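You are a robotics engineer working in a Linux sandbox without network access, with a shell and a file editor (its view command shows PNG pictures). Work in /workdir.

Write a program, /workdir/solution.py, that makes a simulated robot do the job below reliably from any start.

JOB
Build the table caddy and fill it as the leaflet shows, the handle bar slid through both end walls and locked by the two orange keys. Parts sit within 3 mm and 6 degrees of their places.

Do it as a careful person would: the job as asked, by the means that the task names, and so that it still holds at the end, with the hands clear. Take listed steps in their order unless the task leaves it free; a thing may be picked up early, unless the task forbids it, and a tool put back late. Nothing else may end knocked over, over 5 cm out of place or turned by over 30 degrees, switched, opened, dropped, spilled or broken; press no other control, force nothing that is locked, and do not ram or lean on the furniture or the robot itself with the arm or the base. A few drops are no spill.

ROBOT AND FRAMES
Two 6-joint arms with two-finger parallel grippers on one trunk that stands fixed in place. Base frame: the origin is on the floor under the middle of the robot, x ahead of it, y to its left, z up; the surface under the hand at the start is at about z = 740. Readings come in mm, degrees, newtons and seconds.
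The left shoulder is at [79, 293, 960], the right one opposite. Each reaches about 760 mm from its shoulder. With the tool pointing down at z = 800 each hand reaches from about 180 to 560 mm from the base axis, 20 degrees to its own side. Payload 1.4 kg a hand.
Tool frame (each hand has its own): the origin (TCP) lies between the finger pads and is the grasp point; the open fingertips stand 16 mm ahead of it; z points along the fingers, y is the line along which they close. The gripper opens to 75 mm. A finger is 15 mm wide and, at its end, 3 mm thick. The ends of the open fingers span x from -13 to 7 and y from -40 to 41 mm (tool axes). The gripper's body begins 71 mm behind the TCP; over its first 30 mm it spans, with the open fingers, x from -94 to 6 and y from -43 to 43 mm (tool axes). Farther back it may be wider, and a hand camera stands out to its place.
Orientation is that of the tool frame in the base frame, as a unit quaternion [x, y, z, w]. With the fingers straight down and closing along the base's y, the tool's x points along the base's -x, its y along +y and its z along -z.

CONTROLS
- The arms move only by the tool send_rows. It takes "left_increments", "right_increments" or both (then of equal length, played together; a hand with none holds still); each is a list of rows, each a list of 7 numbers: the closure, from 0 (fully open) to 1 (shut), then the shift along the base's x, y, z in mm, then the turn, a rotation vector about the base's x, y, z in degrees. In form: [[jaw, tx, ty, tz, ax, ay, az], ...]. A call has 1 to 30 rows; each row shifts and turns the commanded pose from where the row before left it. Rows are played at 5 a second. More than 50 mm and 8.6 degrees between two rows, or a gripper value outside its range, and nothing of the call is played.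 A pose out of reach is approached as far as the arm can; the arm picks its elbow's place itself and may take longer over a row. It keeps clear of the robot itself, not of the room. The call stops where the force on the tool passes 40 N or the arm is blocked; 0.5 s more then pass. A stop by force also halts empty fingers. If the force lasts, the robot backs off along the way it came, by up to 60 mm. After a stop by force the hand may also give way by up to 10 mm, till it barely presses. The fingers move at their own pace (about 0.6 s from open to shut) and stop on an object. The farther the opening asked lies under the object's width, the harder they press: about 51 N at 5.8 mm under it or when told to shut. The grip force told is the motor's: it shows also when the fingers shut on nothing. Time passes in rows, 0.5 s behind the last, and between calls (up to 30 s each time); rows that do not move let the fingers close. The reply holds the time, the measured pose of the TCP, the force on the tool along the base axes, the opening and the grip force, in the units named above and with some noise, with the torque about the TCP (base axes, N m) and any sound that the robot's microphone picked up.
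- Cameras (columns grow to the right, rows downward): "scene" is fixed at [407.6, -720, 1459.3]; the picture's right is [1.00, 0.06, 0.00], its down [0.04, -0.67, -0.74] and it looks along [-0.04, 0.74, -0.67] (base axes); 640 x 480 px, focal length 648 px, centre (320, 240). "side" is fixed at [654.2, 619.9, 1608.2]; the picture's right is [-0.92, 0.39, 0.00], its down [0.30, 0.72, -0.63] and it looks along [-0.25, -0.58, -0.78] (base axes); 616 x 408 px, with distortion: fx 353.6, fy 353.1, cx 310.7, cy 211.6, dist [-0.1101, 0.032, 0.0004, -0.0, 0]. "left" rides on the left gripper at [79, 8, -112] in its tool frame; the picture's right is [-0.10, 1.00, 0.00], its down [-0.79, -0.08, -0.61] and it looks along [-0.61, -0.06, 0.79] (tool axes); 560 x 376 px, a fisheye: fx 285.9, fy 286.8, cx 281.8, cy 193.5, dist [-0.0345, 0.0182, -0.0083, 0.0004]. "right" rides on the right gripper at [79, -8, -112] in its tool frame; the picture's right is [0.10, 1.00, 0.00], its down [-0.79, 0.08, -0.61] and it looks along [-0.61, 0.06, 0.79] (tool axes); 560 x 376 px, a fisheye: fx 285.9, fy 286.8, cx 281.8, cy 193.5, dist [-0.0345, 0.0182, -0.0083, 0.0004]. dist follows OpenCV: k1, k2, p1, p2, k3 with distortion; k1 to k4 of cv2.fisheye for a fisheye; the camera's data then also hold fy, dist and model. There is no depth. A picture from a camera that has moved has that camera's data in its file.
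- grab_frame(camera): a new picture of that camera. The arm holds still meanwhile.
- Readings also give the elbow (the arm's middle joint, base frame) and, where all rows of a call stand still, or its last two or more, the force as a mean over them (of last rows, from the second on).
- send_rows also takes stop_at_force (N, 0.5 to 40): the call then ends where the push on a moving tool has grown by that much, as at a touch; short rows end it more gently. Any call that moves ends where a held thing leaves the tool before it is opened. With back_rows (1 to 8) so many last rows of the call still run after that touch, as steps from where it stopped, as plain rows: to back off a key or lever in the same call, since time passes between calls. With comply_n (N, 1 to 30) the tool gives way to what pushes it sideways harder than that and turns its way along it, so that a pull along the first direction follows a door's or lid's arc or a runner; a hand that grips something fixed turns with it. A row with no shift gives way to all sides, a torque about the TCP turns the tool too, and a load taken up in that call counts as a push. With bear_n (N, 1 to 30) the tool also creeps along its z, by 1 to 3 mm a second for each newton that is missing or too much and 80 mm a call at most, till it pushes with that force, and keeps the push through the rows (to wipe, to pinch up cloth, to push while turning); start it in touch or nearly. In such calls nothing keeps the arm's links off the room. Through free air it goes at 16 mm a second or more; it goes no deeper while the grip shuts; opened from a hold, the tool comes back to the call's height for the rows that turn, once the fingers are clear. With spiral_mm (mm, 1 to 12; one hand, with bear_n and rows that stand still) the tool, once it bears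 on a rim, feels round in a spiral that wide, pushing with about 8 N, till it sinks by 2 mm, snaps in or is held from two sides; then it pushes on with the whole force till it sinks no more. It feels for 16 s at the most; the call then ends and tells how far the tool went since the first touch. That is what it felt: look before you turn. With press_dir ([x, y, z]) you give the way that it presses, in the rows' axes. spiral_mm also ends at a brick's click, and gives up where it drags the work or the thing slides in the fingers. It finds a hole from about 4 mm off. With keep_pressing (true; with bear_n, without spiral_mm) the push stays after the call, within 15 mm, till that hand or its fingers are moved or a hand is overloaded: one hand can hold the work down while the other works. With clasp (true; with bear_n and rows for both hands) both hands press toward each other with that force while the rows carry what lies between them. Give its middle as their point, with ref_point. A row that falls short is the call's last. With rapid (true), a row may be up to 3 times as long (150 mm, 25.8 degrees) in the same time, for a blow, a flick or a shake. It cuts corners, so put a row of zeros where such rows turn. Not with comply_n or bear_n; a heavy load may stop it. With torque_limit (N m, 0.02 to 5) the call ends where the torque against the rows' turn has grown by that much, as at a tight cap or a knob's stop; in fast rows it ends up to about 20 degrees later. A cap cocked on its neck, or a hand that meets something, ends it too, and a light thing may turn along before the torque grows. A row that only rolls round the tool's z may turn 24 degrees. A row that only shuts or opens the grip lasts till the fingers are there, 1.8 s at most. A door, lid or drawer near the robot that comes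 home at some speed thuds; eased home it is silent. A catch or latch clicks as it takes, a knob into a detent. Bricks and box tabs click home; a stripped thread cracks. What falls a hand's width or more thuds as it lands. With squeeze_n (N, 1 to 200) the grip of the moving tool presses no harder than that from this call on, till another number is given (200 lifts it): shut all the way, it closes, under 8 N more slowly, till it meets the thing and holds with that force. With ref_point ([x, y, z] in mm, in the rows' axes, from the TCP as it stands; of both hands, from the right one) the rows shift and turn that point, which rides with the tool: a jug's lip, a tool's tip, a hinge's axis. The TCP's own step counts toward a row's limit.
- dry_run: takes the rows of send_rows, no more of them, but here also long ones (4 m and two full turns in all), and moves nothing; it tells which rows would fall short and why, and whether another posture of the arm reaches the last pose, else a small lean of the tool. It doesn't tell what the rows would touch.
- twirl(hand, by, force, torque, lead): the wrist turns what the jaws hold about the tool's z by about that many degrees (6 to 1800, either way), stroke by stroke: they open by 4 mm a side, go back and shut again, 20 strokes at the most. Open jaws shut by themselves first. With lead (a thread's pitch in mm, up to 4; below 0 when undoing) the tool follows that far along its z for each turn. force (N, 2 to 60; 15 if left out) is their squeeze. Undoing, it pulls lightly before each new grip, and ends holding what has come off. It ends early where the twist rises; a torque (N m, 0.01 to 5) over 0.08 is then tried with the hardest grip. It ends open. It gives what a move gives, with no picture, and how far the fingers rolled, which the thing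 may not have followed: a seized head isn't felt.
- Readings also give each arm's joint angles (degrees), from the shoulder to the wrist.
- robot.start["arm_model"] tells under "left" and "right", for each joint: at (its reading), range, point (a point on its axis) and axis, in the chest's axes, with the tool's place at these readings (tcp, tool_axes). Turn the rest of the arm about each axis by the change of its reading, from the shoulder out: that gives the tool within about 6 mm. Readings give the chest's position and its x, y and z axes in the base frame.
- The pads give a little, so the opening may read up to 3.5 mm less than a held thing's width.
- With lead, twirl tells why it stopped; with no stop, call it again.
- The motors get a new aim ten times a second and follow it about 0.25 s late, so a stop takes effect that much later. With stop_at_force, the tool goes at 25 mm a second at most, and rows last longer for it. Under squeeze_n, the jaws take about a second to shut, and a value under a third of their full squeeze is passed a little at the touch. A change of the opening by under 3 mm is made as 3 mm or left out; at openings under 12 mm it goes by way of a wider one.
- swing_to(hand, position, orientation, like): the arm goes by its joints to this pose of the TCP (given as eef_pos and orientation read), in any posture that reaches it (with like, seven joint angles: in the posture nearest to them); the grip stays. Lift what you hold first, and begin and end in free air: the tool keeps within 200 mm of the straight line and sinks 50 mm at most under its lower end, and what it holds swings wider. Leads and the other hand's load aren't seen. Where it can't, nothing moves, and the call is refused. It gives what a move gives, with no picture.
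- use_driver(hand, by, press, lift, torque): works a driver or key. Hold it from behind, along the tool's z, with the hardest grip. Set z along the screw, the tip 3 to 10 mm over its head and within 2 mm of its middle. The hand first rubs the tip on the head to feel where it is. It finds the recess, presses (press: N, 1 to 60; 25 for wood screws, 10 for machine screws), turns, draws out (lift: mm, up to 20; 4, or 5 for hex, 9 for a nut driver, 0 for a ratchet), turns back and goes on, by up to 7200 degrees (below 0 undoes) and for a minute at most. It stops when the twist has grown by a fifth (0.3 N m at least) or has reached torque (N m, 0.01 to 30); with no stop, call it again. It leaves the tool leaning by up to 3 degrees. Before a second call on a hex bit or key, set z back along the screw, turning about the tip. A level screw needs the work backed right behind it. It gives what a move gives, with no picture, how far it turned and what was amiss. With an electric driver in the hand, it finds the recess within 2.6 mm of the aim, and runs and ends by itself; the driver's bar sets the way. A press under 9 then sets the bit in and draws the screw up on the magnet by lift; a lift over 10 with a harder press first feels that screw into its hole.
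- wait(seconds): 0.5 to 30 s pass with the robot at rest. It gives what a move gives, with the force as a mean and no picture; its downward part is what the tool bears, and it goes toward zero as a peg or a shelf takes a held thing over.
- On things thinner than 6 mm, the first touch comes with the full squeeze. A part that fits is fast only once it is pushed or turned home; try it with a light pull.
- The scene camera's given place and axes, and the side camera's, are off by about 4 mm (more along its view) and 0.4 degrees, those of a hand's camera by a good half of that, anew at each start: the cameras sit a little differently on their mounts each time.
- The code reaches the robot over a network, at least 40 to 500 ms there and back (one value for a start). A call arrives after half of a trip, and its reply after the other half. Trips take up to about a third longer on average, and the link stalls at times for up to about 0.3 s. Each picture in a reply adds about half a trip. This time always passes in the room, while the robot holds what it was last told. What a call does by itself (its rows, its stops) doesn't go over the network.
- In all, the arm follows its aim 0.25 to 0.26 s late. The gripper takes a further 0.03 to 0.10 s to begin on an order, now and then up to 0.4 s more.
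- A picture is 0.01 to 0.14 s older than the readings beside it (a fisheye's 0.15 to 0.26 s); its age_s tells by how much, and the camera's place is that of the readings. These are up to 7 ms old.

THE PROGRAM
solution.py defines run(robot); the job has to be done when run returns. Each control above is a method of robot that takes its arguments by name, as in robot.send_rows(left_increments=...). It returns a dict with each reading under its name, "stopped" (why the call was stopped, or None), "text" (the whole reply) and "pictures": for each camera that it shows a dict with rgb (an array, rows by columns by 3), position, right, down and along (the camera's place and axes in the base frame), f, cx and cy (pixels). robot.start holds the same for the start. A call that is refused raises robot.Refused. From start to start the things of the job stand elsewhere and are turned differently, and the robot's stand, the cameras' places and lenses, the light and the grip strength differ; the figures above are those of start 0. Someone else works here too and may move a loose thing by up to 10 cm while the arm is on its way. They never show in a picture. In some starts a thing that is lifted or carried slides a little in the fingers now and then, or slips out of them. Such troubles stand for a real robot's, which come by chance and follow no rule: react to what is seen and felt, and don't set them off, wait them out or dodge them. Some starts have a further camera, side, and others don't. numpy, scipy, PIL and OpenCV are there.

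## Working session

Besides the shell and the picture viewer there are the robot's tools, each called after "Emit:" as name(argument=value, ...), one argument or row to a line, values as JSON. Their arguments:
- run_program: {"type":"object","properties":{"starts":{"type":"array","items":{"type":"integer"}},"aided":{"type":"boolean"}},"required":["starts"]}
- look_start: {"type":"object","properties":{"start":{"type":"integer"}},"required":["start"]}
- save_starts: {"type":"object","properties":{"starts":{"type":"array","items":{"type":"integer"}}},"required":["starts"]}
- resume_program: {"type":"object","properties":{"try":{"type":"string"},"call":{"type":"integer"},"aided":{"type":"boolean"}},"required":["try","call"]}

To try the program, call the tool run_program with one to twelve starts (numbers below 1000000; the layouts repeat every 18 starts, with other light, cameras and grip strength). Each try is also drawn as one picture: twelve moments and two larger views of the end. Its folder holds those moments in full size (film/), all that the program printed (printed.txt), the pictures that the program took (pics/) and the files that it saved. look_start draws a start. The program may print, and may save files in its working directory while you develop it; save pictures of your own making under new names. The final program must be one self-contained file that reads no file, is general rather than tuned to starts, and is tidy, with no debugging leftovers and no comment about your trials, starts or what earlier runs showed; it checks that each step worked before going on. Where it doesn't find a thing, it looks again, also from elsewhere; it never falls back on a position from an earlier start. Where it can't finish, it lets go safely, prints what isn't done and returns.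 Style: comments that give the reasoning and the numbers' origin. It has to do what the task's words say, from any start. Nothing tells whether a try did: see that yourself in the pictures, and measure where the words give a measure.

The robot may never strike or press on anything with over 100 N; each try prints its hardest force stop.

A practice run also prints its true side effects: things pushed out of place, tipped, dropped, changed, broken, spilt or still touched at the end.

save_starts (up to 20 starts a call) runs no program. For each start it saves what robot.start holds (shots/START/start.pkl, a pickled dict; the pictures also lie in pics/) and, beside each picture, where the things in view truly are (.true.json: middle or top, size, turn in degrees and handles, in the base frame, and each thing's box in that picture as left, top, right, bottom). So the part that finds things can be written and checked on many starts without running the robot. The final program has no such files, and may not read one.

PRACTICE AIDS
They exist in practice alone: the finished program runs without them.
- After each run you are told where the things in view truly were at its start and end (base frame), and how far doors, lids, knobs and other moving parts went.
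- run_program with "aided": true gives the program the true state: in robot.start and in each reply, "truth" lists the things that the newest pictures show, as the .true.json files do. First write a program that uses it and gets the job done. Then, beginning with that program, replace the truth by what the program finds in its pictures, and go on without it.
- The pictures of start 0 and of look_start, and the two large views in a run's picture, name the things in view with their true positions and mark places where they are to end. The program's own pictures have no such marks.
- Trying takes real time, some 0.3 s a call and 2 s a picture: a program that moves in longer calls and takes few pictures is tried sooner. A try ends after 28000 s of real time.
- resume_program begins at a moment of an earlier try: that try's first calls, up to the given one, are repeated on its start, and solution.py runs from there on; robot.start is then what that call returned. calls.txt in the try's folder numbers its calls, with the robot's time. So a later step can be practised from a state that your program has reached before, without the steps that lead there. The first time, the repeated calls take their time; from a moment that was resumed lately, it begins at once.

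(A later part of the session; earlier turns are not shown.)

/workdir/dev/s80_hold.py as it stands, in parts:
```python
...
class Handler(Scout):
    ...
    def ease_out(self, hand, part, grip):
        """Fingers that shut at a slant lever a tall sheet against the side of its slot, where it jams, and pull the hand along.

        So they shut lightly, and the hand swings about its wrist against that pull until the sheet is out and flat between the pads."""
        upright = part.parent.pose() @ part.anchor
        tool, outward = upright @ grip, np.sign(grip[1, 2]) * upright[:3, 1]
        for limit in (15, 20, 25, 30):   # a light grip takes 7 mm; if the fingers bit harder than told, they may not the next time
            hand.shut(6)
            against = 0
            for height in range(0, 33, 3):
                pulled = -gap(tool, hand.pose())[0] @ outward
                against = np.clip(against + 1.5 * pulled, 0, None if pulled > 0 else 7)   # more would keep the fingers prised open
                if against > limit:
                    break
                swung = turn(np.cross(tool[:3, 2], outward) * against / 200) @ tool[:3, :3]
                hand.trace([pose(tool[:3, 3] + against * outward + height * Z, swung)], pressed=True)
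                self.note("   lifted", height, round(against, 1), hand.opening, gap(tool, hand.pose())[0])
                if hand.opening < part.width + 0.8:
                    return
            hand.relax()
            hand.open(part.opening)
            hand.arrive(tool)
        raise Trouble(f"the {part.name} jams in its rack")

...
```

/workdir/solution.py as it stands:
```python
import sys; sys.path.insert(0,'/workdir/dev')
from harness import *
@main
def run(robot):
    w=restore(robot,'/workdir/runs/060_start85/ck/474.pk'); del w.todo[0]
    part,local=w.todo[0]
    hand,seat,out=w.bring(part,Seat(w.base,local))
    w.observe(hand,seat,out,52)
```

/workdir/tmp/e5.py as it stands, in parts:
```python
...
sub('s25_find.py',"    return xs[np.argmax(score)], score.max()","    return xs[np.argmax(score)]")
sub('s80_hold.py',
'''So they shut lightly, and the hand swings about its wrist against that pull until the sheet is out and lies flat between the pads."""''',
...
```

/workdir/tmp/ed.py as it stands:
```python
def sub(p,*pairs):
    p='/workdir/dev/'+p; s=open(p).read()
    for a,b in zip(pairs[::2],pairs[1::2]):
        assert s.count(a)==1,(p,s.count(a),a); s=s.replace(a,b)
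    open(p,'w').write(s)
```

```bash
cd /workdir; cat runs/06[34]_start85/log.txt | grep -v look | cut -c1-170; grep -n "def end_wall" -A22 dev/*.py
```

```text
[474 0s] end wall right [-10.67  -1.74 110.54] [-0.63  0.17 -0.75]
[485 918s]    lifted 0 7.6 10.6 [-3.37  0.97 -1.32]
[486 920s]    lifted 3 12.6 11.8 [-1.58  0.53 -0.2 ]
[491 928s]    lifted 0 6.8 10.1 [-3.64  0.27 -1.78]
[492 930s]    lifted 3 12.2 10.4 [-3.73  1.35 -1.56]
[493 932s]    lifted 6 17.8 12.3 [-0.13  0.18 -0.68]
[494 933s]    lifted 9 18.0 14.0 [ 3.48 -0.3   5.12]
[495 935s]    lifted 12 7.0 12.9 [ 1.83 -0.69  6.82]
[496 936s]    lifted 15 4.3 9.5 [-4.05 -0.34 12.26]
[497 938s]    lifted 18 10.3 9.8 [-3.56 -0.03 12.37]
[498 939s]    lifted 21 15.7 9.0 [-6.03 -0.07 12.75]
[505 951s]    lifted 0 5.5 10.1 [-3.17  0.95  1.81]
[506 952s]    lifted 3 10.2 10.9 [-2.47  2.24  1.09]
[507 954s]    lifted 6 13.9 12.0 [0.01 0.83 3.4 ]
[508 955s]    lifted 9 7.0 11.2 [-0.88  0.5   5.64]
[509 956s]    lifted 12 8.3 11.5 [ 0.46 -0.25  9.4 ]
[510 958s]    lifted 15 7.0 11.5 [-0.17 -0.35 10.8 ]
[511 959s]    lifted 18 7.2 5.9 [ 7.44  0.71 19.55]
[512 961s]    shut 5.3
[519 979s]    SLID [-1.62  0.16  7.25 -0.17  0.61  0.05]
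[519 979s] real 82 s
[474 0s] end wall right [-10.67  -1.74 110.54] [-0.63  0.17 -0.75]
[486 920s]    lifted 0 7.5 9.8 [-4.63  1.75  0.64]
[487 922s]    lifted 3 14.4 11.5 [-2.08  1.2   0.98]
[492 931s]    lifted 0 7.6 8.7 [-4.57  0.6  -0.01]
[493 933s]    lifted 3 14.4 11.8 [-1.18  0.44  0.5 ]
[494 934s]    lifted 6 16.2 13.4 [ 3.94 -0.02  1.28]
[495 936s]    lifted 9 7.0 12.6 [ 1.46 -0.22  9.39]
[496 937s]    lifted 12 4.8 12.3 [ 2.3  -0.12 12.51]
[497 939s] STOPPED stopped in row 2 (right hand): the held thing left the tool; the commanded pose is now the measured one
[497 939s]    lifted 15 1.4 5.9 [ 1.59  0.4  19.19]
[498 941s]    shut 5.3
[505 960s]    SLID [ 0.34  0.07  3.1  -0.26  0.39  0.11]
[505 960s] real 71 s
dev/s70_shop.py:22:def end_wall(belief):
dev/s70_shop.py-23-    spots = [(0, 0, 113, 0)] + [(side * x, 0, z, cost) for x, z, cost in ((17, 103, 0.2), (32, 82, 0.6), (48, 58, 1.2)) for side in (1, -1)]
dev/s70_shop.py-24-    part = Part(belief, "end wall", END_WALL, 6, spots, 48, 28, 80)
dev/s70_shop.py-25-    part.opening = 30   # its top may lean by 9 mm in the rack
dev/s70_shop.py-26-    part.slants = [(tilt, 2 + tilt / 4) for tilt in (7, 10, 13, 16)]
dev/s70_shop.py-27-    return notched(part, 10)
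dev/s70_shop.py-28-
dev/s70_shop.py-29-
dev/s70_shop.py-30-def bottle(belief, name, profiles, paint):
dev/s70_shop.py-31-    """Bottles are held by their caps, which stay above the walls; one that lies on its side may be taken by its body first."""
dev/s70_shop.py-32-    (radius, low), (_, high) = profiles[1][:2]
dev/s70_shop.py-33-    part = Part(belief, name, Bottle(profiles, paint), 2 * radius, [(0, 0, (low + high) / 2 + 1.7, 0)], 40, 15, 48, range(-45, 46, 9), 20)
dev/s70_shop.py-34-    part.webs = [Web(42, 62, [spin @ pose((-8, 0, 28), rot(Y, 90)) for spin in part.turns])]
dev/s70_shop.py-35-    return part
dev/s70_shop.py-36-
dev/s70_shop.py-37-
dev/s70_shop.py-38-def orange_key(belief):
dev/s70_shop.py-39-    """A fallen key is pinched across its stem; if that is hemmed in, it is first moved by its head or from end to end."""
dev/s70_shop.py-40-    part = Part(belief, "key", KEY, 6, [(0, 0, 20, 0)], 28, 26, 27)
dev/s70_shop.py-41-    return part.with_web(7, 17, [(0, -11)]).with_web(20, 30, [(0, 19)]).with_web(47, 57, [(0, 6.5)], 0)
dev/s70_shop.py-42-
dev/s70_shop.py-43-
dev/s70_shop.py-44-def placed(things):
```

```bash
cd /workdir; python - <<'E'
import sys; sys.path.insert(0,'tmp')
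from ed import sub
sub('s80_hold.py','''        for limit in (15, 20, 25, 30):   # a light grip takes 7 mm; if the fingers bit harder than told, they may not the next time
''','''        for limit in (20, 24, 28, 32):   # a light grip takes 7 mm, fingers that bit harder than told up to 18; beyond, shut them anew
''')
E
sed -n 142,165p dev/s80_hold.py; python tmp/build.py; cp tmp/final.py solution.py; cp tmp/final.py tmp/final_065.py; rm -rf tmp/dev_065; cp -r dev tmp/dev_065; diff tmp/final_051.py tmp/final_065.py
```

```text
    def ease_out(self, hand, part, grip):
        """Fingers that shut at a slant lever a tall sheet against the side of its slot, where it jams, and pull the hand along.

        So they shut lightly, and the hand swings about its wrist against that pull until the sheet is out and flat between the pads."""
        upright = part.parent.pose() @ part.anchor
        tool, outward = upright @ grip, np.sign(grip[1, 2]) * upright[:3, 1]
        for limit in (20, 24, 28, 32):   # a light grip takes 7 mm, fingers that bit harder than told up to 18; beyond, shut them anew
            hand.shut(6)
            against = 0
            for height in range(0, 33, 3):
                pulled = -gap(tool, hand.pose())[0] @ outward
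                against = np.clip(against + 1.5 * pulled, 0, None if pulled > 0 else 7)   # more would keep the fingers prised open
                if against > limit:
                    break
                swung = turn(np.cross(tool[:3, 2], outward) * against / 200) @ tool[:3, :3]
                hand.trace([pose(tool[:3, 3] + against * outward + height * Z, swung)], pressed=True)
                self.note("   lifted", height, round(against, 1), hand.opening, gap(tool, hand.pose())[0])
                if hand.opening < part.width + 0.8:
                    return
            hand.relax()
            hand.open(part.opening)
            hand.arrive(tool)
        raise Trouble(f"the {part.name} jams in its rack")

used once: ['run']
2873 lines; longest 140 ; over 140: 0
1157c1157
<     def send(self, aims, **options):
---
>     def send(self, goals, **options):
1158a1159,1163
>         aims = []
>         for last, goal in zip([self.aim, *goals], goals):   # no row may be longer than 50 mm or 8.6 degrees
>             shift, spin = gap(last, goal)
>             count = int(max(np.linalg.norm(shift) / 48, np.linalg.norm(spin) / 8.3)) + 1
>             aims += [blend(last, goal, (i + 1) / count) for i in range(count)]
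1183,1188c1188
<         poses = [self.aim]
<         for aim in self.chain.place(np.array(aims + aims[-1:] * rest))[0]:   # no row may be longer than 50 mm or 8.6 degrees
<             last, (shift, spin) = poses[-1], gap(poses[-1], aim)
<             count = int(max(np.linalg.norm(shift) / 48, np.linalg.norm(spin) / 8.3)) + 1
<             poses += [blend(last, aim, (i + 1) / count) for i in range(count)]
<         ran = self.send(poses[1:], **options)
---
>         ran = self.send(self.chain.place(np.array(aims + aims[-1:] * rest))[0], **options)
2079c2079
<         for _ in range(4):
---
>         for limit in (20, 24, 28, 32):   # a light grip takes 7 mm, fingers that bit harder than told up to 18; beyond, shut them anew
2083,2084c2083,2085
<                 against = max(against - 1.5 * gap(tool, hand.pose())[0] @ outward, 0)
<                 if against > 14:   # twice what a light grip takes, so the fingers have bitten harder than told
---
>                 pulled = -gap(tool, hand.pose())[0] @ outward
>                 against = np.clip(against + 1.5 * pulled, 0, None if pulled > 0 else 7)   # more would keep the fingers prised open
>                 if against > limit:
2424,2425c2425,2426
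<     def good_sites(self):
<         """Poses of the base at which the whole job can be done, best first; None stands for where it is."""
---
>     def good_sites(self, reluctance):
>         """Poses of the base at which the whole job can be done, best first. None stands for where it is; all others cost `reluctance`."""
2429,2430c2430,2433
<         spots = np.stack(np.meshgrid(xs, ys, np.arange(-90, 90, 15)), -1)
<         sites = np.concatenate([[here], levels(spots.reshape(-1, 3))])
---
>         spots = np.stack(np.meshgrid(xs, ys, np.arange(-90, 90, 15)), -1).reshape(-1, 3)
>         # The arm gives way, so a drag ends some 5 mm off its aim, and a very short one would gain nothing.
>         worth = (np.linalg.norm(spots[:, :2] - here[:2, 3], axis=1) > 12) | (np.abs(wrap(spots[:, 2] - yaw_of(here), 180)) > 8)
>         sites = np.concatenate([[here], levels(spots[worth])])
2435,2436c2438
<         # moving the base or a bottle has its own risks
<         extra = 1.0 * moved + 1.0 * blocked.sum(0) + moved * np.exp(-room[fit] / 15)
---
>         extra = moved * (reluctance + np.exp(-room[fit] / 15)) + blocked.sum(0)   # moving a bottle has its own risks
2530c2532
<     def place_base(self):
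---
>     def place_base(self, reluctance):
2535c2537
<         for site in self.good_sites():
---
>         for site in self.good_sites(reluctance):
2577c2579
<         """Move the load toward its seat past the distance `gate`, at which it may catch on a rim. out: the way back.
---
>         """Move the load toward its seat, `depth` past the distance `gate` at which it may catch on a rim. out: the way back.
2586c2588
<             hand.trace([seat.tool(part, far * out + aside) for far in np.linspace(gate + 2, gate - depth, 5)], pressed=True)
---
>             hand.trace([seat.tool(part, far * out + aside) for far in np.linspace(gate + 2, gate - depth, int(depth))], pressed=True)
2604a2607,2608
>             if seat.offset(part)[2] > 7:   # more than a finger in the way accounts for; a harder push would wrench it from the grip
>                 raise Trouble(f"the {part.name} sticks on its way down")
2624a2629,2636
>     def skirt_bottles(self, hand, seat):
>         """An end wall passes the bottles at 4 mm, which is within the arm's scatter on a long way. So it comes down farther out."""
>         part, outward = hand.load, seat.local[:3, :3].T @ unit(seat.local[:3, 3])
>         tools = [seat.tool(part, height * Z + 6 * outward) for height in (part.entry + 12, 56)]   # to 8 mm over the walls' tops
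>         if hand.chain.margin(hand.solve(tools)).min() > 0.5:
>             for tool in tools:
>                 hand.arrive(tool, 2.5)
> 
2626,2627c2638,2641
<         """The 9 mm tabs may catch on their slots; notches on the 48 mm walls' tops, then on the walls' own notches halfway down."""
<         gates = [8.5] if part in self.walls else [48, 26]
---
>         """The 9 mm tabs may catch on their slots; notches on the 48 mm walls' tops, then on the walls' own notches halfway down.
> 
>         On the chamfers of those a sheet may stall as low as 21.2 mm, so it has to go well beyond before it counts as through."""
>         gates = [(8.5, 5)] if part in self.walls else [(48, 5), (26, 10)]
2629,2631c2643,2647
<         self.observe(hand, seat, out, gates[0] + 4)
<         for gate in gates:
<             self.pass_gate(hand, seat, out, gate)
---
>         self.observe(hand, seat, out, gates[0][0] + 4)
>         if part in self.ends:
>             self.skirt_bottles(hand, seat)
>         for gate, depth in gates:
>             self.pass_gate(hand, seat, out, gate, depth)
2818c2834,2835
<         if not any(self.persist(self.place_base) for _ in range(5)):
---
>         # Each further drag has to gain more, until any place will do at which the job is possible.
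>         if not any(self.persist(self.place_base, reluctance) for reluctance in (1, 1.5, 3, 6, 20, 100)):
```

Emit:
run_program(
  starts=[103,93,107,88],
)

```text
start 103: the program ran to its end; ended at 1022 s after 665 calls; force stops 0; side effects: none; picture: runs/065_start103/film.png
truly, at the start (base frame, mm): caddy base middle [450.0, 30.0, 746.0], turned 6.0 degrees; side wall middle [525.0, 200.0, 778.0], turned -90.0 degrees; side wall middle [615.0, 200.0, 778.0], turned -90.0 degrees; tabbed divider middle [570.0, 200.0, 778.0], turned -90.0 degrees; cross divider middle [525.0, -205.0, 770.0], turned -90.0 degrees; end wall middle [570.0, -205.0, 815.0], turned -90.0 degrees; end wall middle [615.0, -205.0, 815.0], turned -90.0 degrees; handle bar middle [425.0, -180.0, 758.0], turned -90.0 degrees; orange key middle [463.0, -345.0, 770.0], turned -90.0 degrees; orange key middle [507.0, -345.0, 770.0], turned -90.0 degrees; salt shaker middle [571.0, -22.0, 780.0], turned -178.0 degrees; pepper shaker middle [435.0, 237.0, 780.0], turned -85.0 degrees; sauce bottle middle [354.0, 351.0, 791.0], turned 100.0 degrees; mustard bottle middle [512.0, 343.0, 791.0], turned -125.0 degrees
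truly, at the end (base frame, mm): caddy base middle [396.0, 23.0, 746.0], turned 75.0 degrees; side wall middle [342.0, 38.0, 772.0], turned -106.0 degrees; side wall middle [450.0, 8.0, 772.0], turned -106.0 degrees; tabbed divider middle [396.0, 23.0, 772.0], turned -106.0 degrees; cross divider middle [396.0, 23.0, 776.0], turned 165.0 degrees; end wall middle [381.0, -31.0, 821.0], turned 165.0 degrees; end wall middle [411.0, 77.0, 821.0], turned 165.0 degrees; handle bar middle [396.0, 23.0, 877.0], turned -106.0 degrees; orange key middle [413.0, 83.0, 886.0], turned -16.0 degrees; orange key middle [379.0, -37.0, 886.0], turned -16.0 degrees; salt shaker middle [376.0, 57.0, 792.0], turned -179.0 degrees; pepper shaker middle [361.0, 3.0, 792.0], turned -146.0 degrees; sauce bottle middle [431.0, 42.0, 803.0], turned 130.0 degrees; mustard bottle middle [416.0, -12.0, 803.0], turned 175.0 degrees
The caddy is built and filled.

start 93: the program ran to its end; ended at 1437 s after 770 calls; force stops 0; side effects: none; picture: runs/065_start93/film.png
truly, at the start (base frame, mm): caddy base middle [480.0, 111.0, 746.0], turned -34.0 degrees; side wall middle [525.0, 300.0, 778.0], turned -90.0 degrees; side wall middle [615.0, 300.0, 778.0], turned -90.0 degrees; tabbed divider middle [570.0, 300.0, 778.0], turned -90.0 degrees; cross divider middle [525.0, -105.0, 770.0], turned -90.0 degrees; end wall middle [570.0, -105.0, 815.0], turned -90.0 degrees; end wall middle [615.0, -105.0, 815.0], turned -90.0 degrees; handle bar middle [425.0, -80.0, 758.0], turned -90.0 degrees; orange key middle [463.0, -245.0, 770.0], turned -90.0 degrees; orange key middle [507.0, -245.0, 770.0], turned -90.0 degrees; salt shaker middle [653.0, 84.0, 780.0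], turned 158.0 degrees; pepper shaker middle [417.0, 509.0, 780.0], turned 44.0 degrees; sauce bottle middle [628.0, 473.0, 791.0], turned -154.0 degrees; mustard bottle middle [433.0, 304.0, 791.0], turned -62.0 degrees
truly, at the end (base frame, mm): caddy base middle [380.0, 94.0, 746.0], turned -60.0 degrees; side wall middle [332.0, 66.0, 772.0], turned -60.0 degrees; side wall middle [429.0, 122.0, 772.0], turned -60.0 degrees; tabbed divider middle [380.0, 94.0, 772.0], turned -60.0 degrees; cross divider middle [380.0, 94.0, 776.0], turned -150.0 degrees; end wall middle [409.0, 46.0, 821.0], turned -150.0 degrees; end wall middle [352.0, 142.0, 821.0], turned -150.0 degrees; handle bar middle [380.0, 95.0, 877.0], turned -59.0 degrees; orange key middle [412.0, 41.0, 886.0], turned 31.0 degrees; orange key middle [348.0, 149.0, 886.0], turned 31.0 degrees; salt shaker middle [341.0, 104.0, 792.0], turned 65.0 degrees; pepper shaker middle [370.0, 56.0, 792.0], turned -16.0 degrees; sauce bottle middle [391.0, 133.0, 803.0], turned -139.0 degrees; mustard bottle middle [418.0, 84.0, 803.0], turned -61.0 degrees; red letter v middle [465.0, -490.0, 783.0], turned -90.0 degrees
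The caddy is built and filled.

start 107: the program ran to its end; ended at 1412 s after 880 calls; force stops 0; side effects: none; picture: runs/065_start107/film.png
truly, at the start (base frame, mm): caddy base middle [442.0, 91.0, 746.0], turned 120.0 degrees; side wall middle [525.0, 300.0, 778.0], turned -90.0 degrees; side wall middle [615.0, 300.0, 778.0], turned -90.0 degrees; tabbed divider middle [570.0, 300.0, 778.0], turned -90.0 degrees; cross divider middle [525.0, -105.0, 770.0], turned -90.0 degrees; end wall middle [570.0, -105.0, 815.0], turned -90.0 degrees; end wall middle [615.0, -105.0, 815.0], turned -90.0 degrees; handle bar middle [425.0, -80.0, 758.0], turned -90.0 degrees; orange key middle [463.0, -245.0, 770.0], turned -90.0 degrees; orange key middle [507.0, -245.0, 770.0], turned -90.0 degrees; salt shaker middle [615.0, 116.0, 780.0], turned 86.0 degrees; pepper shaker middle [502.0, 500.0, 780.0], turned -168.0 degrees; sauce bottle middle [353.0, 328.0, 791.0], turned 92.0 degrees; mustard bottle middle [341.0, 414.0, 791.0], turned 169.0 degrees; red letter v middle [465.0, -490.0, 783.0], turned -90.0 degrees; red letter s middle [465.0, -550.0, 783.0], turned -90.0 degrees
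truly, at the end (base frame, mm): caddy base middle [379.0, 97.0, 746.0], turned 120.0 degrees; side wall middle [330.0, 68.0, 772.0], turned 120.0 degrees; side wall middle [427.0, 125.0, 772.0], turned -60.0 degrees; tabbed divider middle [379.0, 97.0, 772.0], turned 120.0 degrees; cross divider middle [379.0, 97.0, 776.0], turned -150.0 degrees; end wall middle [407.0, 49.0, 821.0], turned -150.0 degrees; end wall middle [351.0, 145.0, 821.0], turned -150.0 degrees; handle bar middle [379.0, 98.0, 877.0], turned -60.0 degrees; orange key middle [411.0, 44.0, 886.0], turned 30.0 degrees; orange key middle [347.0, 152.0, 886.0], turned 31.0 degrees; salt shaker middle [341.0, 106.0, 792.0], turned -3.0 degrees; pepper shaker middle [369.0, 58.0, 792.0], turned 132.0 degrees; sauce bottle middle [388.0, 135.0, 803.0], turned 167.0 degrees; mustard bottle middle [417.0, 86.0, 803.0], turned 124.0 degrees; red letter v middle [465.0, -490.0, 783.0], turned -90.0 degrees
The caddy is built and filled.

start 88: the program ran to its end; ended at 1051 s after 668 calls; force stops 0; side effects: none; picture: runs/065_start88/film.png
truly, at the start (base frame, mm): caddy base middle [370.0, 70.0, 746.0], turned -174.0 degrees; side wall middle [425.0, 300.0, 778.0], turned -90.0 degrees; side wall middle [515.0, 300.0, 778.0], turned -90.0 degrees; tabbed divider middle [470.0, 300.0, 778.0], turned -90.0 degrees; cross divider middle [425.0, -105.0, 770.0], turned -90.0 degrees; end wall middle [470.0, -105.0, 815.0], turned -90.0 degrees; end wall middle [515.0, -105.0, 815.0], turned -90.0 degrees; handle bar middle [325.0, -80.0, 758.0], turned -90.0 degrees; orange key middle [363.0, -245.0, 770.0], turned -90.0 degrees; orange key middle [407.0, -245.0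, 770.0], turned -90.0 degrees; salt shaker middle [248.0, -100.0, 780.0], turned -163.0 degrees; pepper shaker middle [246.0, 223.0, 780.0], turned 130.0 degrees; sauce bottle middle [351.0, 392.0, 791.0], turned 55.0 degrees; mustard bottle middle [500.0, 499.0, 791.0], turned 3.0 degrees; red letter v middle [365.0, -490.0, 783.0], turned -90.0 degrees; red letter s middle [365.0, -550.0, 783.0], turned -90.0 degrees
truly, at the end (base frame, mm): caddy base middle [282.0, 90.0, 746.0], turned -150.0 degrees; side wall middle [253.0, 138.0, 772.0], turned -150.0 degrees; side wall middle [310.0, 41.0, 772.0], turned -150.0 degrees; tabbed divider middle [281.0, 90.0, 772.0], turned -150.0 degrees; cross divider middle [281.0, 90.0, 776.0], turned -60.0 degrees; end wall middle [233.0, 61.0, 821.0], turned -60.0 degrees; end wall middle [330.0, 118.0, 821.0], turned -60.0 degrees; handle bar middle [282.0, 90.0, 877.0], turned 30.0 degrees; orange key middle [336.0, 121.0, 886.0], turned 120.0 degrees; orange key middle [227.0, 59.0, 886.0], turned -60.0 degrees; salt shaker middle [291.0, 128.0, 792.0], turned -163.0 degrees; pepper shaker middle [244.0, 99.0, 792.0], turned -140.0 degrees; sauce bottle middle [319.0, 78.0, 803.0], turned -4.0 degrees; mustard bottle middle [271.0, 50.0, 803.0], turned -132.0 degrees; red letter v middle [365.0, -490.0, 783.0], turned -90.0 degrees; red letter i middle [425.0, -490.0, 783.0], turned -90.0 degrees
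The caddy is built and filled.
```

```bash
cd /workdir; cat > tmp/j065.txt <<'E'
103: 396 23 746 75; 342 38 772 -106; 450 8 772 -106; 396 23 772 -106; 396 23 776 165; 381 -31 821 165; 411 77 821 165; 396 23 877 -106; 413 83 886 -16; 379 -37 886 -16; 376 57 792 -179; 361 3 792 -146; 431 42 803 130; 416 -12 803 175
93: 380 94 746 -60; 332 66 772 -60; 429 122 772 -60; 380 94 772 -60; 380 94 776 -150; 409 46 821 -150; 352 142 821 -150; 380 95 877 -59; 412 41 886 31; 348 149 886 31; 341 104 792 65; 370 56 792 -16; 391 133 803 -139; 418 84 803 -61
107: 379 97 746 120; 330 68 772 120; 427 125 772 -60; 379 97 772 120; 379 97 776 -150; 407 49 821 -150; 351 145 821 -150; 379 98 877 -60; 411 44 886 30; 347 152 886 31; 341 106 792 -3; 369 58 792 132; 388 135 803 167; 417 86 803 124
88: 282 90 746 -150; 253 138 772 -150; 310 41 772 -150; 281 90 772 -150; 281 90 776 -60; 233 61 821 -60; 330 118 821 -60; 282 90 877 30; 336 121 886 120; 227 59 886 -60; 291 128 792 -163; 244 99 792 -140; 319 78 803 -4; 271 50 803 -132
E
python tmp/judge.py tmp/j065.txt; cat tmp/judge.py
```

```text
103 OK   13 parts, worst 1.1 mm 1 deg | 
93 OK   13 parts, worst 1.4 mm 1 deg | key 1.4
107 OK   13 parts, worst 1.8 mm 1 deg | hand 1.2 key 1.8
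88 OK   13 parts, worst 1.7 mm 0 deg | pepp 1.3 sauc 1.7 must 1.6
"""python tmp/judge.py FILE...: each line holds 'name middle [x, y, z], turned a degrees; ...' (or short: name x y z a;). Offsets of all parts in the base's axes."""
import sys,re,numpy as np
def R(a): a=np.radians(a); return np.array([[np.cos(a),-np.sin(a)],[np.sin(a),np.cos(a)]])
def wrap(a,p): return (a+p/2)%p-p/2
SEATS={'side':[(0,56,772,0),(0,-56,772,0)],'tabb':[(0,0,772,0)],'cros':[(0,0,776,90)],'end':[(56,0,821,90),(-56,0,821,90)],'hand':[(0,0,877,0)],'key':[(62.8,0,886,90),(-62.8,0,886,90)],
 'salt':[(-28,-28,792,None)],'pepp':[(28,-28,792,None)],'sauc':[(-28,28,803,None)],'must':[(28,28,803,None)]}
def judge(line):
    T=[]
    if 'base' not in line: line=';'.join(k+' '+v for k,v in zip('base side side tabb cros end end hand key key salt pepp sauc must'.split(),line.split(':')[-1].split(';')))
    for item in line.split(';'):
        n=re.findall(r'-?\d+\.?\d*',item.split(':')[-1])
        k=next((k for k in ['base']+list(SEATS) if k in item.split(':')[-1]),None)
        if k and len(n)>=4: T.append((k,np.array(n[:4],float)))
    b=next(v for k,v in T if k=='base'); best=None
    for flip in(0,180):
        c,yaw=b[:2].copy(),b[3]+flip
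        for it in range(2):
            rows=[]
            for k,v in T:
                if k=='base': continue
                p=(v[:2]-c)@R(yaw); s=min(SEATS[k],key=lambda s:np.hypot(*(p-s[:2])))
                rows.append((k,np.r_[p-s[:2],v[2]-s[2]],0 if s[3] is None else wrap(v[3]-yaw-s[3],180),np.array(s[:2])))
            if it==0:   # the rounding of the base's own numbers is evened out by the snug walls
                f=[r for r in rows if r[0] in('side','tabb','cros') and np.abs(r[1]).max()<2]
                if f: c=c+R(yaw)@(np.sum([r[1][:2] for r in f],0)/(len(f)+1))
        worst=max(np.linalg.norm(r[1]) for r in rows); tot=sum(np.linalg.norm(r[1]) for r in rows)
        if best is None or tot<best[2]: best=(worst,rows,tot)
    worst,rows,_=best; ang=max(abs(r[2]) for r in rows)
    return '%s %d parts, worst %.1f mm %.0f deg | '%('OK  ' if worst<=3 and ang<=6 and len(rows)==13 else 'FAIL',len(rows),worst,ang)+' '.join('%s %.1f'%(r[0],np.linalg.norm(r[1])) for r in rows if np.linalg.norm(r[1])>1.2)
if __name__=='__main__':
    for f in sys.argv[1:]:
        for line in open(f):
            if ';' in line: print(line.split(':')[0][:12] if ':' in line else f,judge(line))
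```

View /workdir/runs/065_start103/film.png

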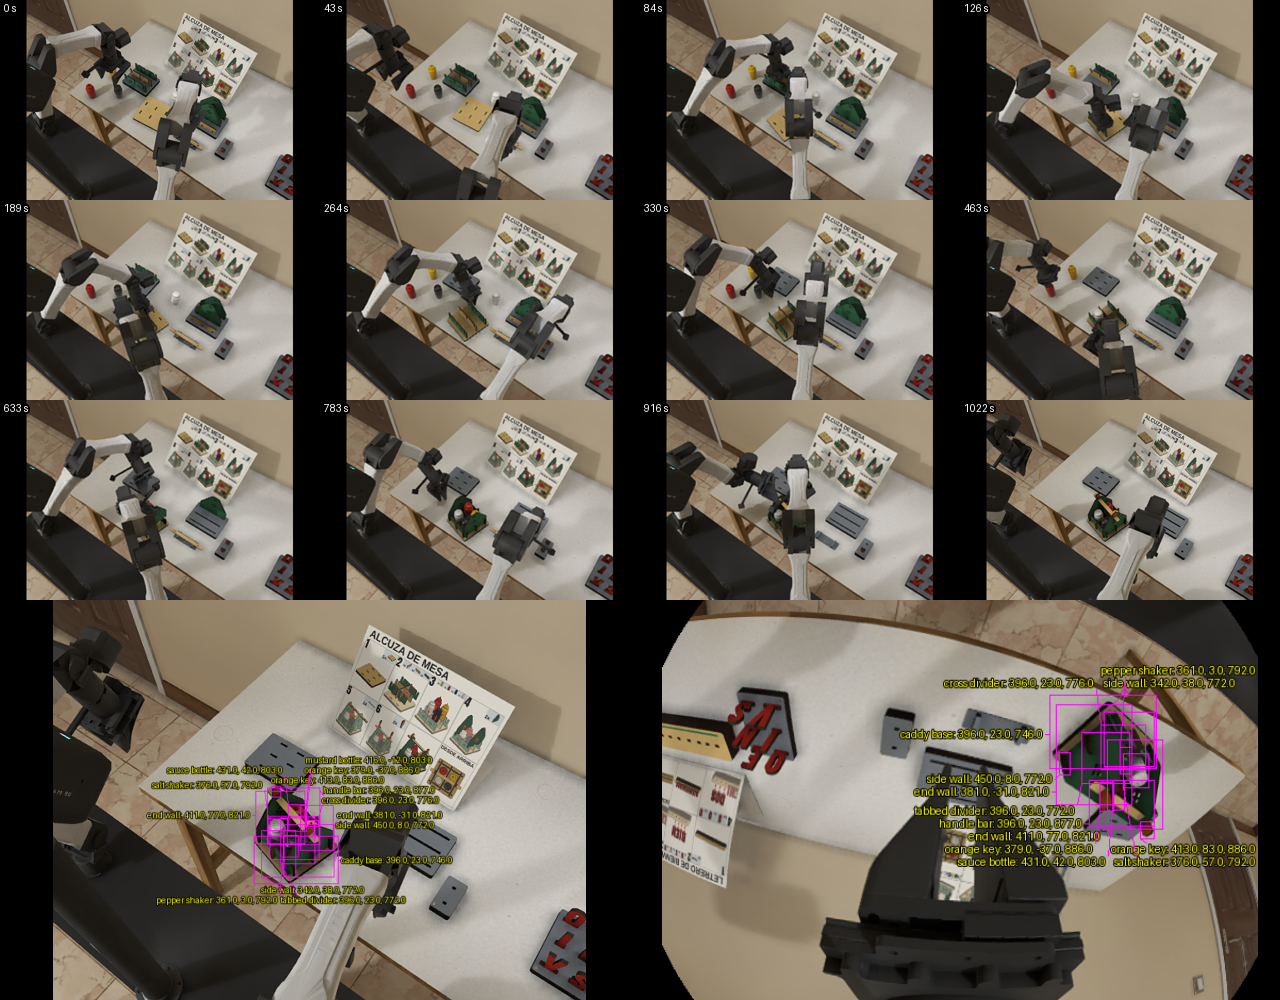

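Emit:
run_program(
  starts=[90,91,92,94],
)

```text
start 90: the program ran to its end; ended at 1070 s after 707 calls; force stops 0; side effects: none; picture: runs/066_start90/film.png
truly, at the start (base frame, mm): caddy base middle [450.0, 62.0, 746.0], turned 137.0 degrees; side wall middle [425.0, 250.0, 778.0], turned -90.0 degrees; side wall middle [515.0, 250.0, 778.0], turned -90.0 degrees; tabbed divider middle [470.0, 250.0, 778.0], turned -90.0 degrees; cross divider middle [425.0, -155.0, 770.0], turned -90.0 degrees; end wall middle [470.0, -155.0, 815.0], turned -90.0 degrees; end wall middle [515.0, -155.0, 815.0], turned -90.0 degrees; handle bar middle [325.0, -130.0, 758.0], turned -90.0 degrees; orange key middle [363.0, -295.0, 770.0], turned -90.0 degrees; orange key middle [407.0, -295.0, 770.0], turned -90.0 degrees; salt shaker middle [285.0, 369.0, 780.0], turned -113.0 degrees; pepper shaker middle [573.0, 254.0, 780.0], turned -10.0 degrees; sauce bottle middle [284.0, 30.0, 791.0], turned 45.0 degrees; mustard bottle middle [562.0, 413.0, 791.0], turned -79.0 degrees; red letter v middle [365.0, -540.0, 783.0], turned -90.0 degrees; red letter s middle [365.0, -600.0, 783.0], turned -90.0 degrees
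truly, at the end (base frame, mm): caddy base middle [286.0, 46.0, 746.0], turned -166.0 degrees; side wall middle [300.0, -8.0, 772.0], turned 14.0 degrees; side wall middle [273.0, 100.0, 772.0], turned 14.0 degrees; tabbed divider middle [286.0, 46.0, 772.0], turned 14.0 degrees; cross divider middle [286.0, 46.0, 776.0], turned -76.0 degrees; end wall middle [341.0, 59.0, 821.0], turned -76.0 degrees; end wall middle [232.0, 33.0, 821.0], turned -76.0 degrees; handle bar middle [287.0, 46.0, 877.0], turned 14.0 degrees; orange key middle [348.0, 61.0, 886.0], turned 103.0 degrees; orange key middle [226.0, 31.0, 886.0], turned -76.0 degrees; salt shaker middle [266.0, 13.0, 792.0], turned -133.0 degrees; pepper shaker middle [321.0, 25.0, 792.0], turned 19.0 degrees; sauce bottle middle [254.0, 67.0, 803.0], turned 119.0 degrees; mustard bottle middle [307.0, 79.0, 803.0], turned -125.0 degrees; red letter v middle [365.0, -540.0, 783.0], turned -90.0 degrees; red letter i middle [425.0, -540.0, 783.0], turned -90.0 degrees
The caddy is built and filled.

start 91: the program ran to its end; ended at 1012 s after 674 calls; force stops 0; side effects: none; picture: runs/066_start91/film.png
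truly, at the start (base frame, mm): caddy base middle [362.0, -34.0, 746.0], turned -75.0 degrees; side wall middle [475.0, 200.0, 778.0], turned -90.0 degrees; side wall middle [565.0, 200.0, 778.0], turned -90.0 degrees; tabbed divider middle [520.0, 200.0, 778.0], turned -90.0 degrees; cross divider middle [475.0, -205.0, 770.0], turned -90.0 degrees; end wall middle [520.0, -205.0, 815.0], turned -90.0 degrees; end wall middle [565.0, -205.0, 815.0], turned -90.0 degrees; handle bar middle [376.0, -175.0, 758.0], turned -92.0 degrees; orange key middle [413.0, -345.0, 770.0], turned -90.0 degrees; orange key middle [457.0, -345.0, 770.0], turned -90.0 degrees; salt shaker middle [587.0, -56.0, 780.0], turned -56.0 degrees; pepper shaker middle [324.0, 263.0, 780.0], turned -170.0 degrees; sauce bottle middle [509.0, 34.0, 791.0], turned -64.0 degrees; mustard bottle middle [360.0, 403.0, 791.0], turned 55.0 degrees
truly, at the end (base frame, mm): caddy base middle [326.0, 18.0, 746.0], turned -105.0 degrees; side wall middle [272.0, 32.0, 772.0], turned -105.0 degrees; side wall middle [381.0, 3.0, 772.0], turned -105.0 degrees; tabbed divider middle [326.0, 18.0, 772.0], turned 75.0 degrees; cross divider middle [326.0, 18.0, 776.0], turned 165.0 degrees; end wall middle [312.0, -36.0, 821.0], turned 165.0 degrees; end wall middle [341.0, 72.0, 821.0], turned 165.0 degrees; handle bar middle [327.0, 19.0, 877.0], turned -105.0 degrees; orange key middle [310.0, -42.0, 886.0], turned -15.0 degrees; orange key middle [343.0, 80.0, 886.0], turned -15.0 degrees; salt shaker middle [306.0, 51.0, 792.0], turned 19.0 degrees; pepper shaker middle [293.0, 0.0, 792.0], turned 70.0 degrees; sauce bottle middle [362.0, 37.0, 803.0], turned -47.0 degrees; mustard bottle middle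 [346.0, -17.0, 803.0], turned -80.0 degrees
The caddy is built and filled.

start 92: the program ran to its end; ended at 1355 s after 761 calls; force stops 0; side effects: none; picture: runs/066_start92/film.png
truly, at the start (base frame, mm): caddy base middle [353.0, 31.0, 746.0], turned 130.0 degrees; side wall middle [475.0, 250.0, 778.0], turned -90.0 degrees; side wall middle [565.0, 250.0, 778.0], turned -90.0 degrees; tabbed divider middle [520.0, 250.0, 778.0], turned -90.0 degrees; cross divider middle [475.0, -155.0, 770.0], turned -90.0 degrees; end wall middle [520.0, -155.0, 815.0], turned -90.0 degrees; end wall middle [565.0, -155.0, 815.0], turned -90.0 degrees; handle bar middle [375.0, -130.0, 758.0], turned -90.0 degrees; orange key middle [413.0, -295.0, 770.0], turned -90.0 degrees; orange key middle [457.0, -295.0, 770.0], turned -90.0 degrees; salt shaker middle [546.0, 405.0, 780.0], turned 41.0 degrees; pepper shaker middle [622.0, 245.0, 780.0], turned 137.0 degrees; sauce bottle middle [357.0, 231.0, 791.0], turned 12.0 degrees; mustard bottle middle [398.0, 323.0, 791.0], turned -6.0 degrees
truly, at the end (base frame, mm): caddy base middle [323.0, 38.0, 746.0], turned -151.0 degrees; side wall middle [350.0, -11.0, 772.0], turned 29.0 degrees; side wall middle [296.0, 87.0, 772.0], turned -151.0 degrees; tabbed divider middle [323.0, 38.0, 772.0], turned 29.0 degrees; cross divider middle [323.0, 38.0, 776.0], turned -61.0 degrees; end wall middle [372.0, 65.0, 821.0], turned -61.0 degrees; end wall middle [274.0, 10.0, 821.0], turned -61.0 degrees; handle bar middle [323.0, 38.0, 877.0], turned 29.0 degrees; orange key middle [378.0, 69.0, 886.0], turned 119.0 degrees; orange key middle [269.0, 6.0, 886.0], turned 119.0 degrees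; salt shaker middle [312.0, 0.0, 792.0], turned -5.0 degrees; pepper shaker middle [362.0, 26.0, 792.0], turned 26.0 degrees; sauce bottle middle [284.0, 50.0, 803.0], turned -34.0 degrees; mustard bottle middle [334.0, 76.0, 803.0], turned -22.0 degrees; red letter v middle [415.0, -540.0, 783.0], turned -90.0 degrees
The caddy is built and filled.

start 94: the program ran to its end; ended at 1011 s after 672 calls; force stops 0; side effects: none; picture: runs/066_start94/film.png
truly, at the start (base frame, mm): caddy base middle [339.0, 6.0, 746.0], turned 180.0 degrees; side wall middle [425.0, 200.0, 778.0], turned -90.0 degrees; side wall middle [515.0, 200.0, 778.0], turned -90.0 degrees; tabbed divider middle [470.0, 200.0, 778.0], turned -90.0 degrees; cross divider middle [425.0, -205.0, 770.0], turned -90.0 degrees; end wall middle [470.0, -205.0, 815.0], turned -90.0 degrees; end wall middle [515.0, -205.0, 815.0], turned -90.0 degrees; handle bar middle [325.0, -180.0, 758.0], turned -90.0 degrees; orange key middle [363.0, -345.0, 770.0], turned -90.0 degrees; orange key middle [407.0, -345.0, 770.0], turned -90.0 degrees; salt shaker middle [255.0, 154.0, 780.0], turned 157.0 degrees; pepper shaker middle [354.0, 388.0, 780.0], turned 112.0 degrees; sauce bottle middle [256.0, 274.0, 791.0], turned 112.0 degrees; mustard bottle middle [429.0, 376.0, 791.0], turned -60.0 degrees; red letter v middle [365.0, -590.0, 783.0], turned -90.0 degrees; red letter i middle [425.0, -590.0, 783.0], turned -90.0 degrees
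truly, at the end (base frame, mm): caddy base middle [293.0, 12.0, 746.0], turned -180.0 degrees; side wall middle [293.0, 68.0, 772.0], turned 0.0 degrees; side wall middle [293.0, -44.0, 772.0], turned 180.0 degrees; tabbed divider middle [293.0, 12.0, 772.0], turned 0.0 degrees; cross divider middle [293.0, 12.0, 776.0], turned -90.0 degrees; end wall middle [238.0, 13.0, 821.0], turned -90.0 degrees; end wall middle [349.0, 12.0, 821.0], turned -90.0 degrees; handle bar middle [294.0, 13.0, 877.0], turned 180.0 degrees; orange key middle [357.0, 12.0, 886.0], turned 90.0 degrees; orange key middle [232.0, 13.0, 886.0], turned 89.0 degrees; salt shaker middle [320.0, 41.0, 792.0], turned 82.0 degrees; pepper shaker middle [266.0, 42.0, 792.0], turned 115.0 degrees; sauce bottle middle [321.0, -15.0, 803.0], turned -8.0 degrees; mustard bottle middle [265.0, -15.0, 803.0], turned -90.0 degrees; red letter v middle [365.0, -590.0, 783.0], turned -90.0 degrees
The caddy is built and filled.
```

```bash
cd /workdir; cat > tmp/j066.txt <<'E'
90: 286 46 746 -166; 300 -8 772 14; 273 100 772 14; 286 46 772 14; 286 46 776 -76; 341 59 821 -76; 232 33 821 -76; 287 46 877 14; 348 61 886 103; 226 31 886 -76; 266 13 792 -133; 321 25 792 19; 254 67 803 119; 307 79 803 -125
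91: 326 18 746 -105; 272 32 772 -105; 381 3 772 -105; 326 18 772 75; 326 18 776 165; 312 -36 821 165; 341 72 821 165; 327 19 877 -105; 310 -42 886 -15; 343 80 886 -15; 306 51 792 19; 293 0 792 70; 362 37 803 -47; 346 -17 803 -80
92: 323 38 746 -151; 350 -11 772 29; 296 87 772 -151; 323 38 772 29; 323 38 776 -61; 372 65 821 -61; 274 10 821 -61; 323 38 877 29; 378 69 886 119; 269 6 886 119; 312 0 792 -5; 362 26 792 26; 284 50 803 -34; 334 76 803 -22
94: 293 12 746 -180; 293 68 772 0; 293 -44 772 180; 293 12 772 0; 293 12 776 -90; 238 13 821 -90; 349 12 821 -90; 294 13 877 180; 357 12 886 90; 232 13 886 89; 320 41 792 82; 266 42 792 115; 321 -15 803 -8; 265 -15 803 -90
E
python tmp/judge.py tmp/j066.txt; cmp solution.py tmp/final_065.py && echo same
```

```text
90 OK   13 parts, worst 1.8 mm 1 deg | sauc 1.8
91 OK   13 parts, worst 2.3 mm 0 deg | hand 1.4 key 1.6 pepp 2.3 sauc 1.6
92 OK   13 parts, worst 1.8 mm 0 deg | key 1.8 pepp 1.4 sauc 1.4
94 OK   13 parts, worst 2.2 mm 1 deg | end 1.4 hand 1.4 key 1.2 key 2.1 salt 1.4 pepp 2.2
same
```

Emit:
run_program(
  starts=[95,96,97,98],
)

```text
start 95: the program ran to its end; ended at 1263 s after 685 calls; force stops 0; side effects: none; picture: runs/067_start95/film.png
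truly, at the start (base frame, mm): caddy base middle [488.0, 89.0, 746.0], turned 88.0 degrees; side wall middle [425.0, 300.0, 778.0], turned -90.0 degrees; side wall middle [515.0, 300.0, 778.0], turned -90.0 degrees; tabbed divider middle [470.0, 300.0, 778.0], turned -90.0 degrees; cross divider middle [425.0, -105.0, 770.0], turned -90.0 degrees; end wall middle [470.0, -105.0, 815.0], turned -90.0 degrees; end wall middle [515.0, -105.0, 815.0], turned -90.0 degrees; handle bar middle [325.0, -80.0, 758.0], turned -90.0 degrees; orange key middle [363.0, -245.0, 770.0], turned -90.0 degrees; orange key middle [407.0, -245.0, 770.0], turned -90.0 degrees; salt shaker middle [319.0, 196.0, 780.0], turned 36.0 degrees; pepper shaker middle [288.0, 388.0, 780.0], turned 34.0 degrees; sauce bottle middle [323.0, 79.0, 791.0], turned -144.0 degrees; mustard bottle middle [345.0, 312.0, 791.0], turned 61.0 degrees; red letter v middle [365.0, -490.0, 783.0], turned -90.0 degrees; red letter i middle [425.0, -490.0, 783.0], turned -90.0 degrees
truly, at the end (base frame, mm): caddy base middle [283.0, 110.0, 746.0], turned 165.0 degrees; side wall middle [268.0, 56.0, 772.0], turned -15.0 degrees; side wall middle [297.0, 164.0, 772.0], turned -15.0 degrees; tabbed divider middle [283.0, 110.0, 772.0], turned -15.0 degrees; cross divider middle [283.0, 110.0, 776.0], turned -105.0 degrees; end wall middle [337.0, 96.0, 821.0], turned -105.0 degrees; end wall middle [229.0, 125.0, 821.0], turned -105.0 degrees; handle bar middle [283.0, 110.0, 877.0], turned -15.0 degrees; orange key middle [344.0, 94.0, 886.0], turned -104.0 degrees; orange key middle [223.0, 127.0, 886.0], turned -105.0 degrees; salt shaker middle [248.0, 91.0, 792.0], turned 51.0 degrees; pepper shaker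 middle [303.0, 76.0, 792.0], turned 20.0 degrees; sauce bottle middle [264.0, 144.0, 803.0], turned 170.0 degrees; mustard bottle middle [318.0, 130.0, 803.0], turned 91.0 degrees; red letter v middle [365.0, -490.0, 783.0], turned -90.0 degrees; red letter i middle [425.0, -490.0, 783.0], turned -90.0 degrees
The caddy is built and filled.

start 96: the program ran to its end; ended at 1498 s after 841 calls; force stops 0; side effects: none; picture: runs/067_start96/film.png
truly, at the start (base frame, mm): caddy base middle [347.0, -86.0, 746.0], turned 24.0 degrees; side wall middle [475.0, 150.0, 778.0], turned -90.0 degrees; side wall middle [565.0, 150.0, 778.0], turned -90.0 degrees; tabbed divider middle [520.0, 150.0, 778.0], turned -90.0 degrees; cross divider middle [475.0, -255.0, 770.0], turned -90.0 degrees; end wall middle [520.0, -255.0, 815.0], turned -90.0 degrees; end wall middle [565.0, -255.0, 815.0], turned -90.0 degrees; handle bar middle [375.0, -230.0, 758.0], turned -90.0 degrees; orange key middle [413.0, -395.0, 770.0], turned -90.0 degrees; orange key middle [457.0, -395.0, 770.0], turned -90.0 degrees; salt shaker middle [371.0, 67.0, 780.0], turned 128.0 degrees; pepper shaker middle [361.0, 362.0, 780.0], turned -102.0 degrees; sauce bottle middle [297.0, 112.0, 791.0], turned 7.0 degrees; mustard bottle middle [519.0, 315.0, 791.0], turned 80.0 degrees
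truly, at the end (base frame, mm): caddy base middle [330.0, -37.0, 746.0], turned -14.0 degrees; side wall middle [317.0, -91.0, 772.0], turned -14.0 degrees; side wall middle [344.0, 17.0, 772.0], turned 166.0 degrees; tabbed divider middle [330.0, -37.0, 772.0], turned -14.0 degrees; cross divider middle [330.0, -37.0, 776.0], turned -104.0 degrees; end wall middle [276.0, -24.0, 821.0], turned -104.0 degrees; end wall middle [385.0, -51.0, 821.0], turned -104.0 degrees; handle bar middle [330.0, -38.0, 877.0], turned 166.0 degrees; orange key middle [390.0, -53.0, 886.0], turned 77.0 degrees; orange key middle [269.0, -22.0, 886.0], turned 76.0 degrees; salt shaker middle [364.0, -17.0, 792.0], turned -112.0 degrees; pepper shaker middle [309.0, -3.0, 792.0], turned -146.0 degrees; sauce bottle middle [350.0, -72.0, 803.0], turned 23.0 degrees; mustard bottle middle [295.0, -56.0, 803.0], turned 21.0 degrees
The caddy is built and filled.

start 97: the program ran to its end; ended at 1010 s after 675 calls; force stops 0; side effects: none; picture: runs/067_start97/film.png
truly, at the start (base frame, mm): caddy base middle [470.0, 97.0, 746.0], turned 106.0 degrees; side wall middle [425.0, 300.0, 778.0], turned -90.0 degrees; side wall middle [515.0, 300.0, 778.0], turned -90.0 degrees; tabbed divider middle [470.0, 300.0, 778.0], turned -90.0 degrees; cross divider middle [425.0, -105.0, 770.0], turned -90.0 degrees; end wall middle [470.0, -105.0, 815.0], turned -90.0 degrees; end wall middle [515.0, -105.0, 815.0], turned -90.0 degrees; handle bar middle [325.0, -80.0, 758.0], turned -90.0 degrees; orange key middle [363.0, -245.0, 770.0], turned -90.0 degrees; orange key middle [407.0, -245.0, 770.0], turned -90.0 degrees; salt shaker middle [269.0, 480.0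, 780.0], turned 69.0 degrees; pepper shaker middle [566.0, 234.0, 780.0], turned 6.0 degrees; sauce bottle middle [316.0, 140.0, 791.0], turned -169.0 degrees; mustard bottle middle [288.0, 359.0, 791.0], turned -95.0 degrees; red letter v middle [365.0, -490.0, 783.0], turned -90.0 degrees; leaflet middle [748.0, 106.0, 873.0], turned -85.0 degrees
truly, at the end (base frame, mm): caddy base middle [282.0, 102.0, 746.0], turned 179.0 degrees; side wall middle [281.0, 46.0, 772.0], turned -1.0 degrees; side wall middle [283.0, 158.0, 772.0], turned 179.0 degrees; tabbed divider middle [282.0, 102.0, 772.0], turned -1.0 degrees; cross divider middle [282.0, 102.0, 776.0], turned -91.0 degrees; end wall middle [338.0, 102.0, 821.0], turned -91.0 degrees; end wall middle [226.0, 103.0, 821.0], turned -91.0 degrees; handle bar middle [282.0, 103.0, 877.0], turned -1.0 degrees; orange key middle [345.0, 102.0, 886.0], turned -91.0 degrees; orange key middle [220.0, 104.0, 886.0], turned -90.0 degrees; salt shaker middle [253.0, 74.0, 792.0], turned -36.0 degrees; pepper shaker middle [309.0, 74.0, 792.0], turned -10.0 degrees; sauce bottle middle [254.0, 129.0, 803.0], turned 55.0 degrees; mustard bottle middle [310.0, 131.0, 803.0], turned -81.0 degrees; red letter v middle [365.0, -490.0, 783.0], turned -90.0 degrees; red letter i middle [425.0, -490.0, 783.0], turned -90.0 degrees
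The caddy is built and filled.

start 98: the program ran to its end; ended at 1051 s after 596 calls; force stops 0; side effects: none; picture: runs/067_start98/film.png
truly, at the start (base frame, mm): caddy base middle [330.0, 71.0, 746.0], turned 80.0 degrees; side wall middle [425.0, 300.0, 778.0], turned -90.0 degrees; side wall middle [515.0, 300.0, 778.0], turned -90.0 degrees; tabbed divider middle [470.0, 300.0, 778.0], turned -90.0 degrees; cross divider middle [425.0, -105.0, 770.0], turned -90.0 degrees; end wall middle [470.0, -105.0, 815.0], turned -90.0 degrees; end wall middle [515.0, -105.0, 815.0], turned -90.0 degrees; handle bar middle [325.0, -80.0, 758.0], turned -90.0 degrees; orange key middle [363.0, -245.0, 770.0], turned -90.0 degrees; orange key middle [407.0, -245.0, 770.0], turned -90.0 degrees; salt shaker middle [267.0, 507.0, 780.0], turned -7.0 degrees; pepper shaker middle [284.0, 323.0, 780.0], turned 141.0 degrees; sauce bottle middle [578.0, 212.0, 791.0], turned -166.0 degrees; mustard bottle middle [408.0, 429.0, 791.0], turned 128.0 degrees; leaflet middle [740.0, 197.0, 873.0], turned -86.0 degrees
truly, at the end (base frame, mm): caddy base middle [288.0, 109.0, 746.0], turned 0.0 degrees; side wall middle [287.0, 165.0, 772.0], turned -179.0 degrees; side wall middle [288.0, 53.0, 772.0], turned -179.0 degrees; tabbed divider middle [288.0, 109.0, 772.0], turned -179.0 degrees; cross divider middle [287.0, 108.0, 776.0], turned -90.0 degrees; end wall middle [232.0, 108.0, 821.0], turned -90.0 degrees; end wall middle [344.0, 109.0, 821.0], turned -90.0 degrees; handle bar middle [288.0, 109.0, 877.0], turned 1.0 degrees; orange key middle [351.0, 110.0, 886.0], turned 91.0 degrees; orange key middle [226.0, 107.0, 886.0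], turned -89.0 degrees; salt shaker middle [315.0, 136.0, 792.0], turned 24.0 degrees; pepper shaker middle [260.0, 136.0, 792.0], turned 97.0 degrees; sauce bottle middle [315.0, 80.0, 803.0], turned 105.0 degrees; mustard bottle middle [261.0, 80.0, 803.0], turned -6.0 degrees; red letter v middle [365.0, -490.0, 783.0], turned -90.0 degrees; red letter i middle [425.0, -490.0, 783.0], turned -90.0 degrees
The caddy is built and filled.
```

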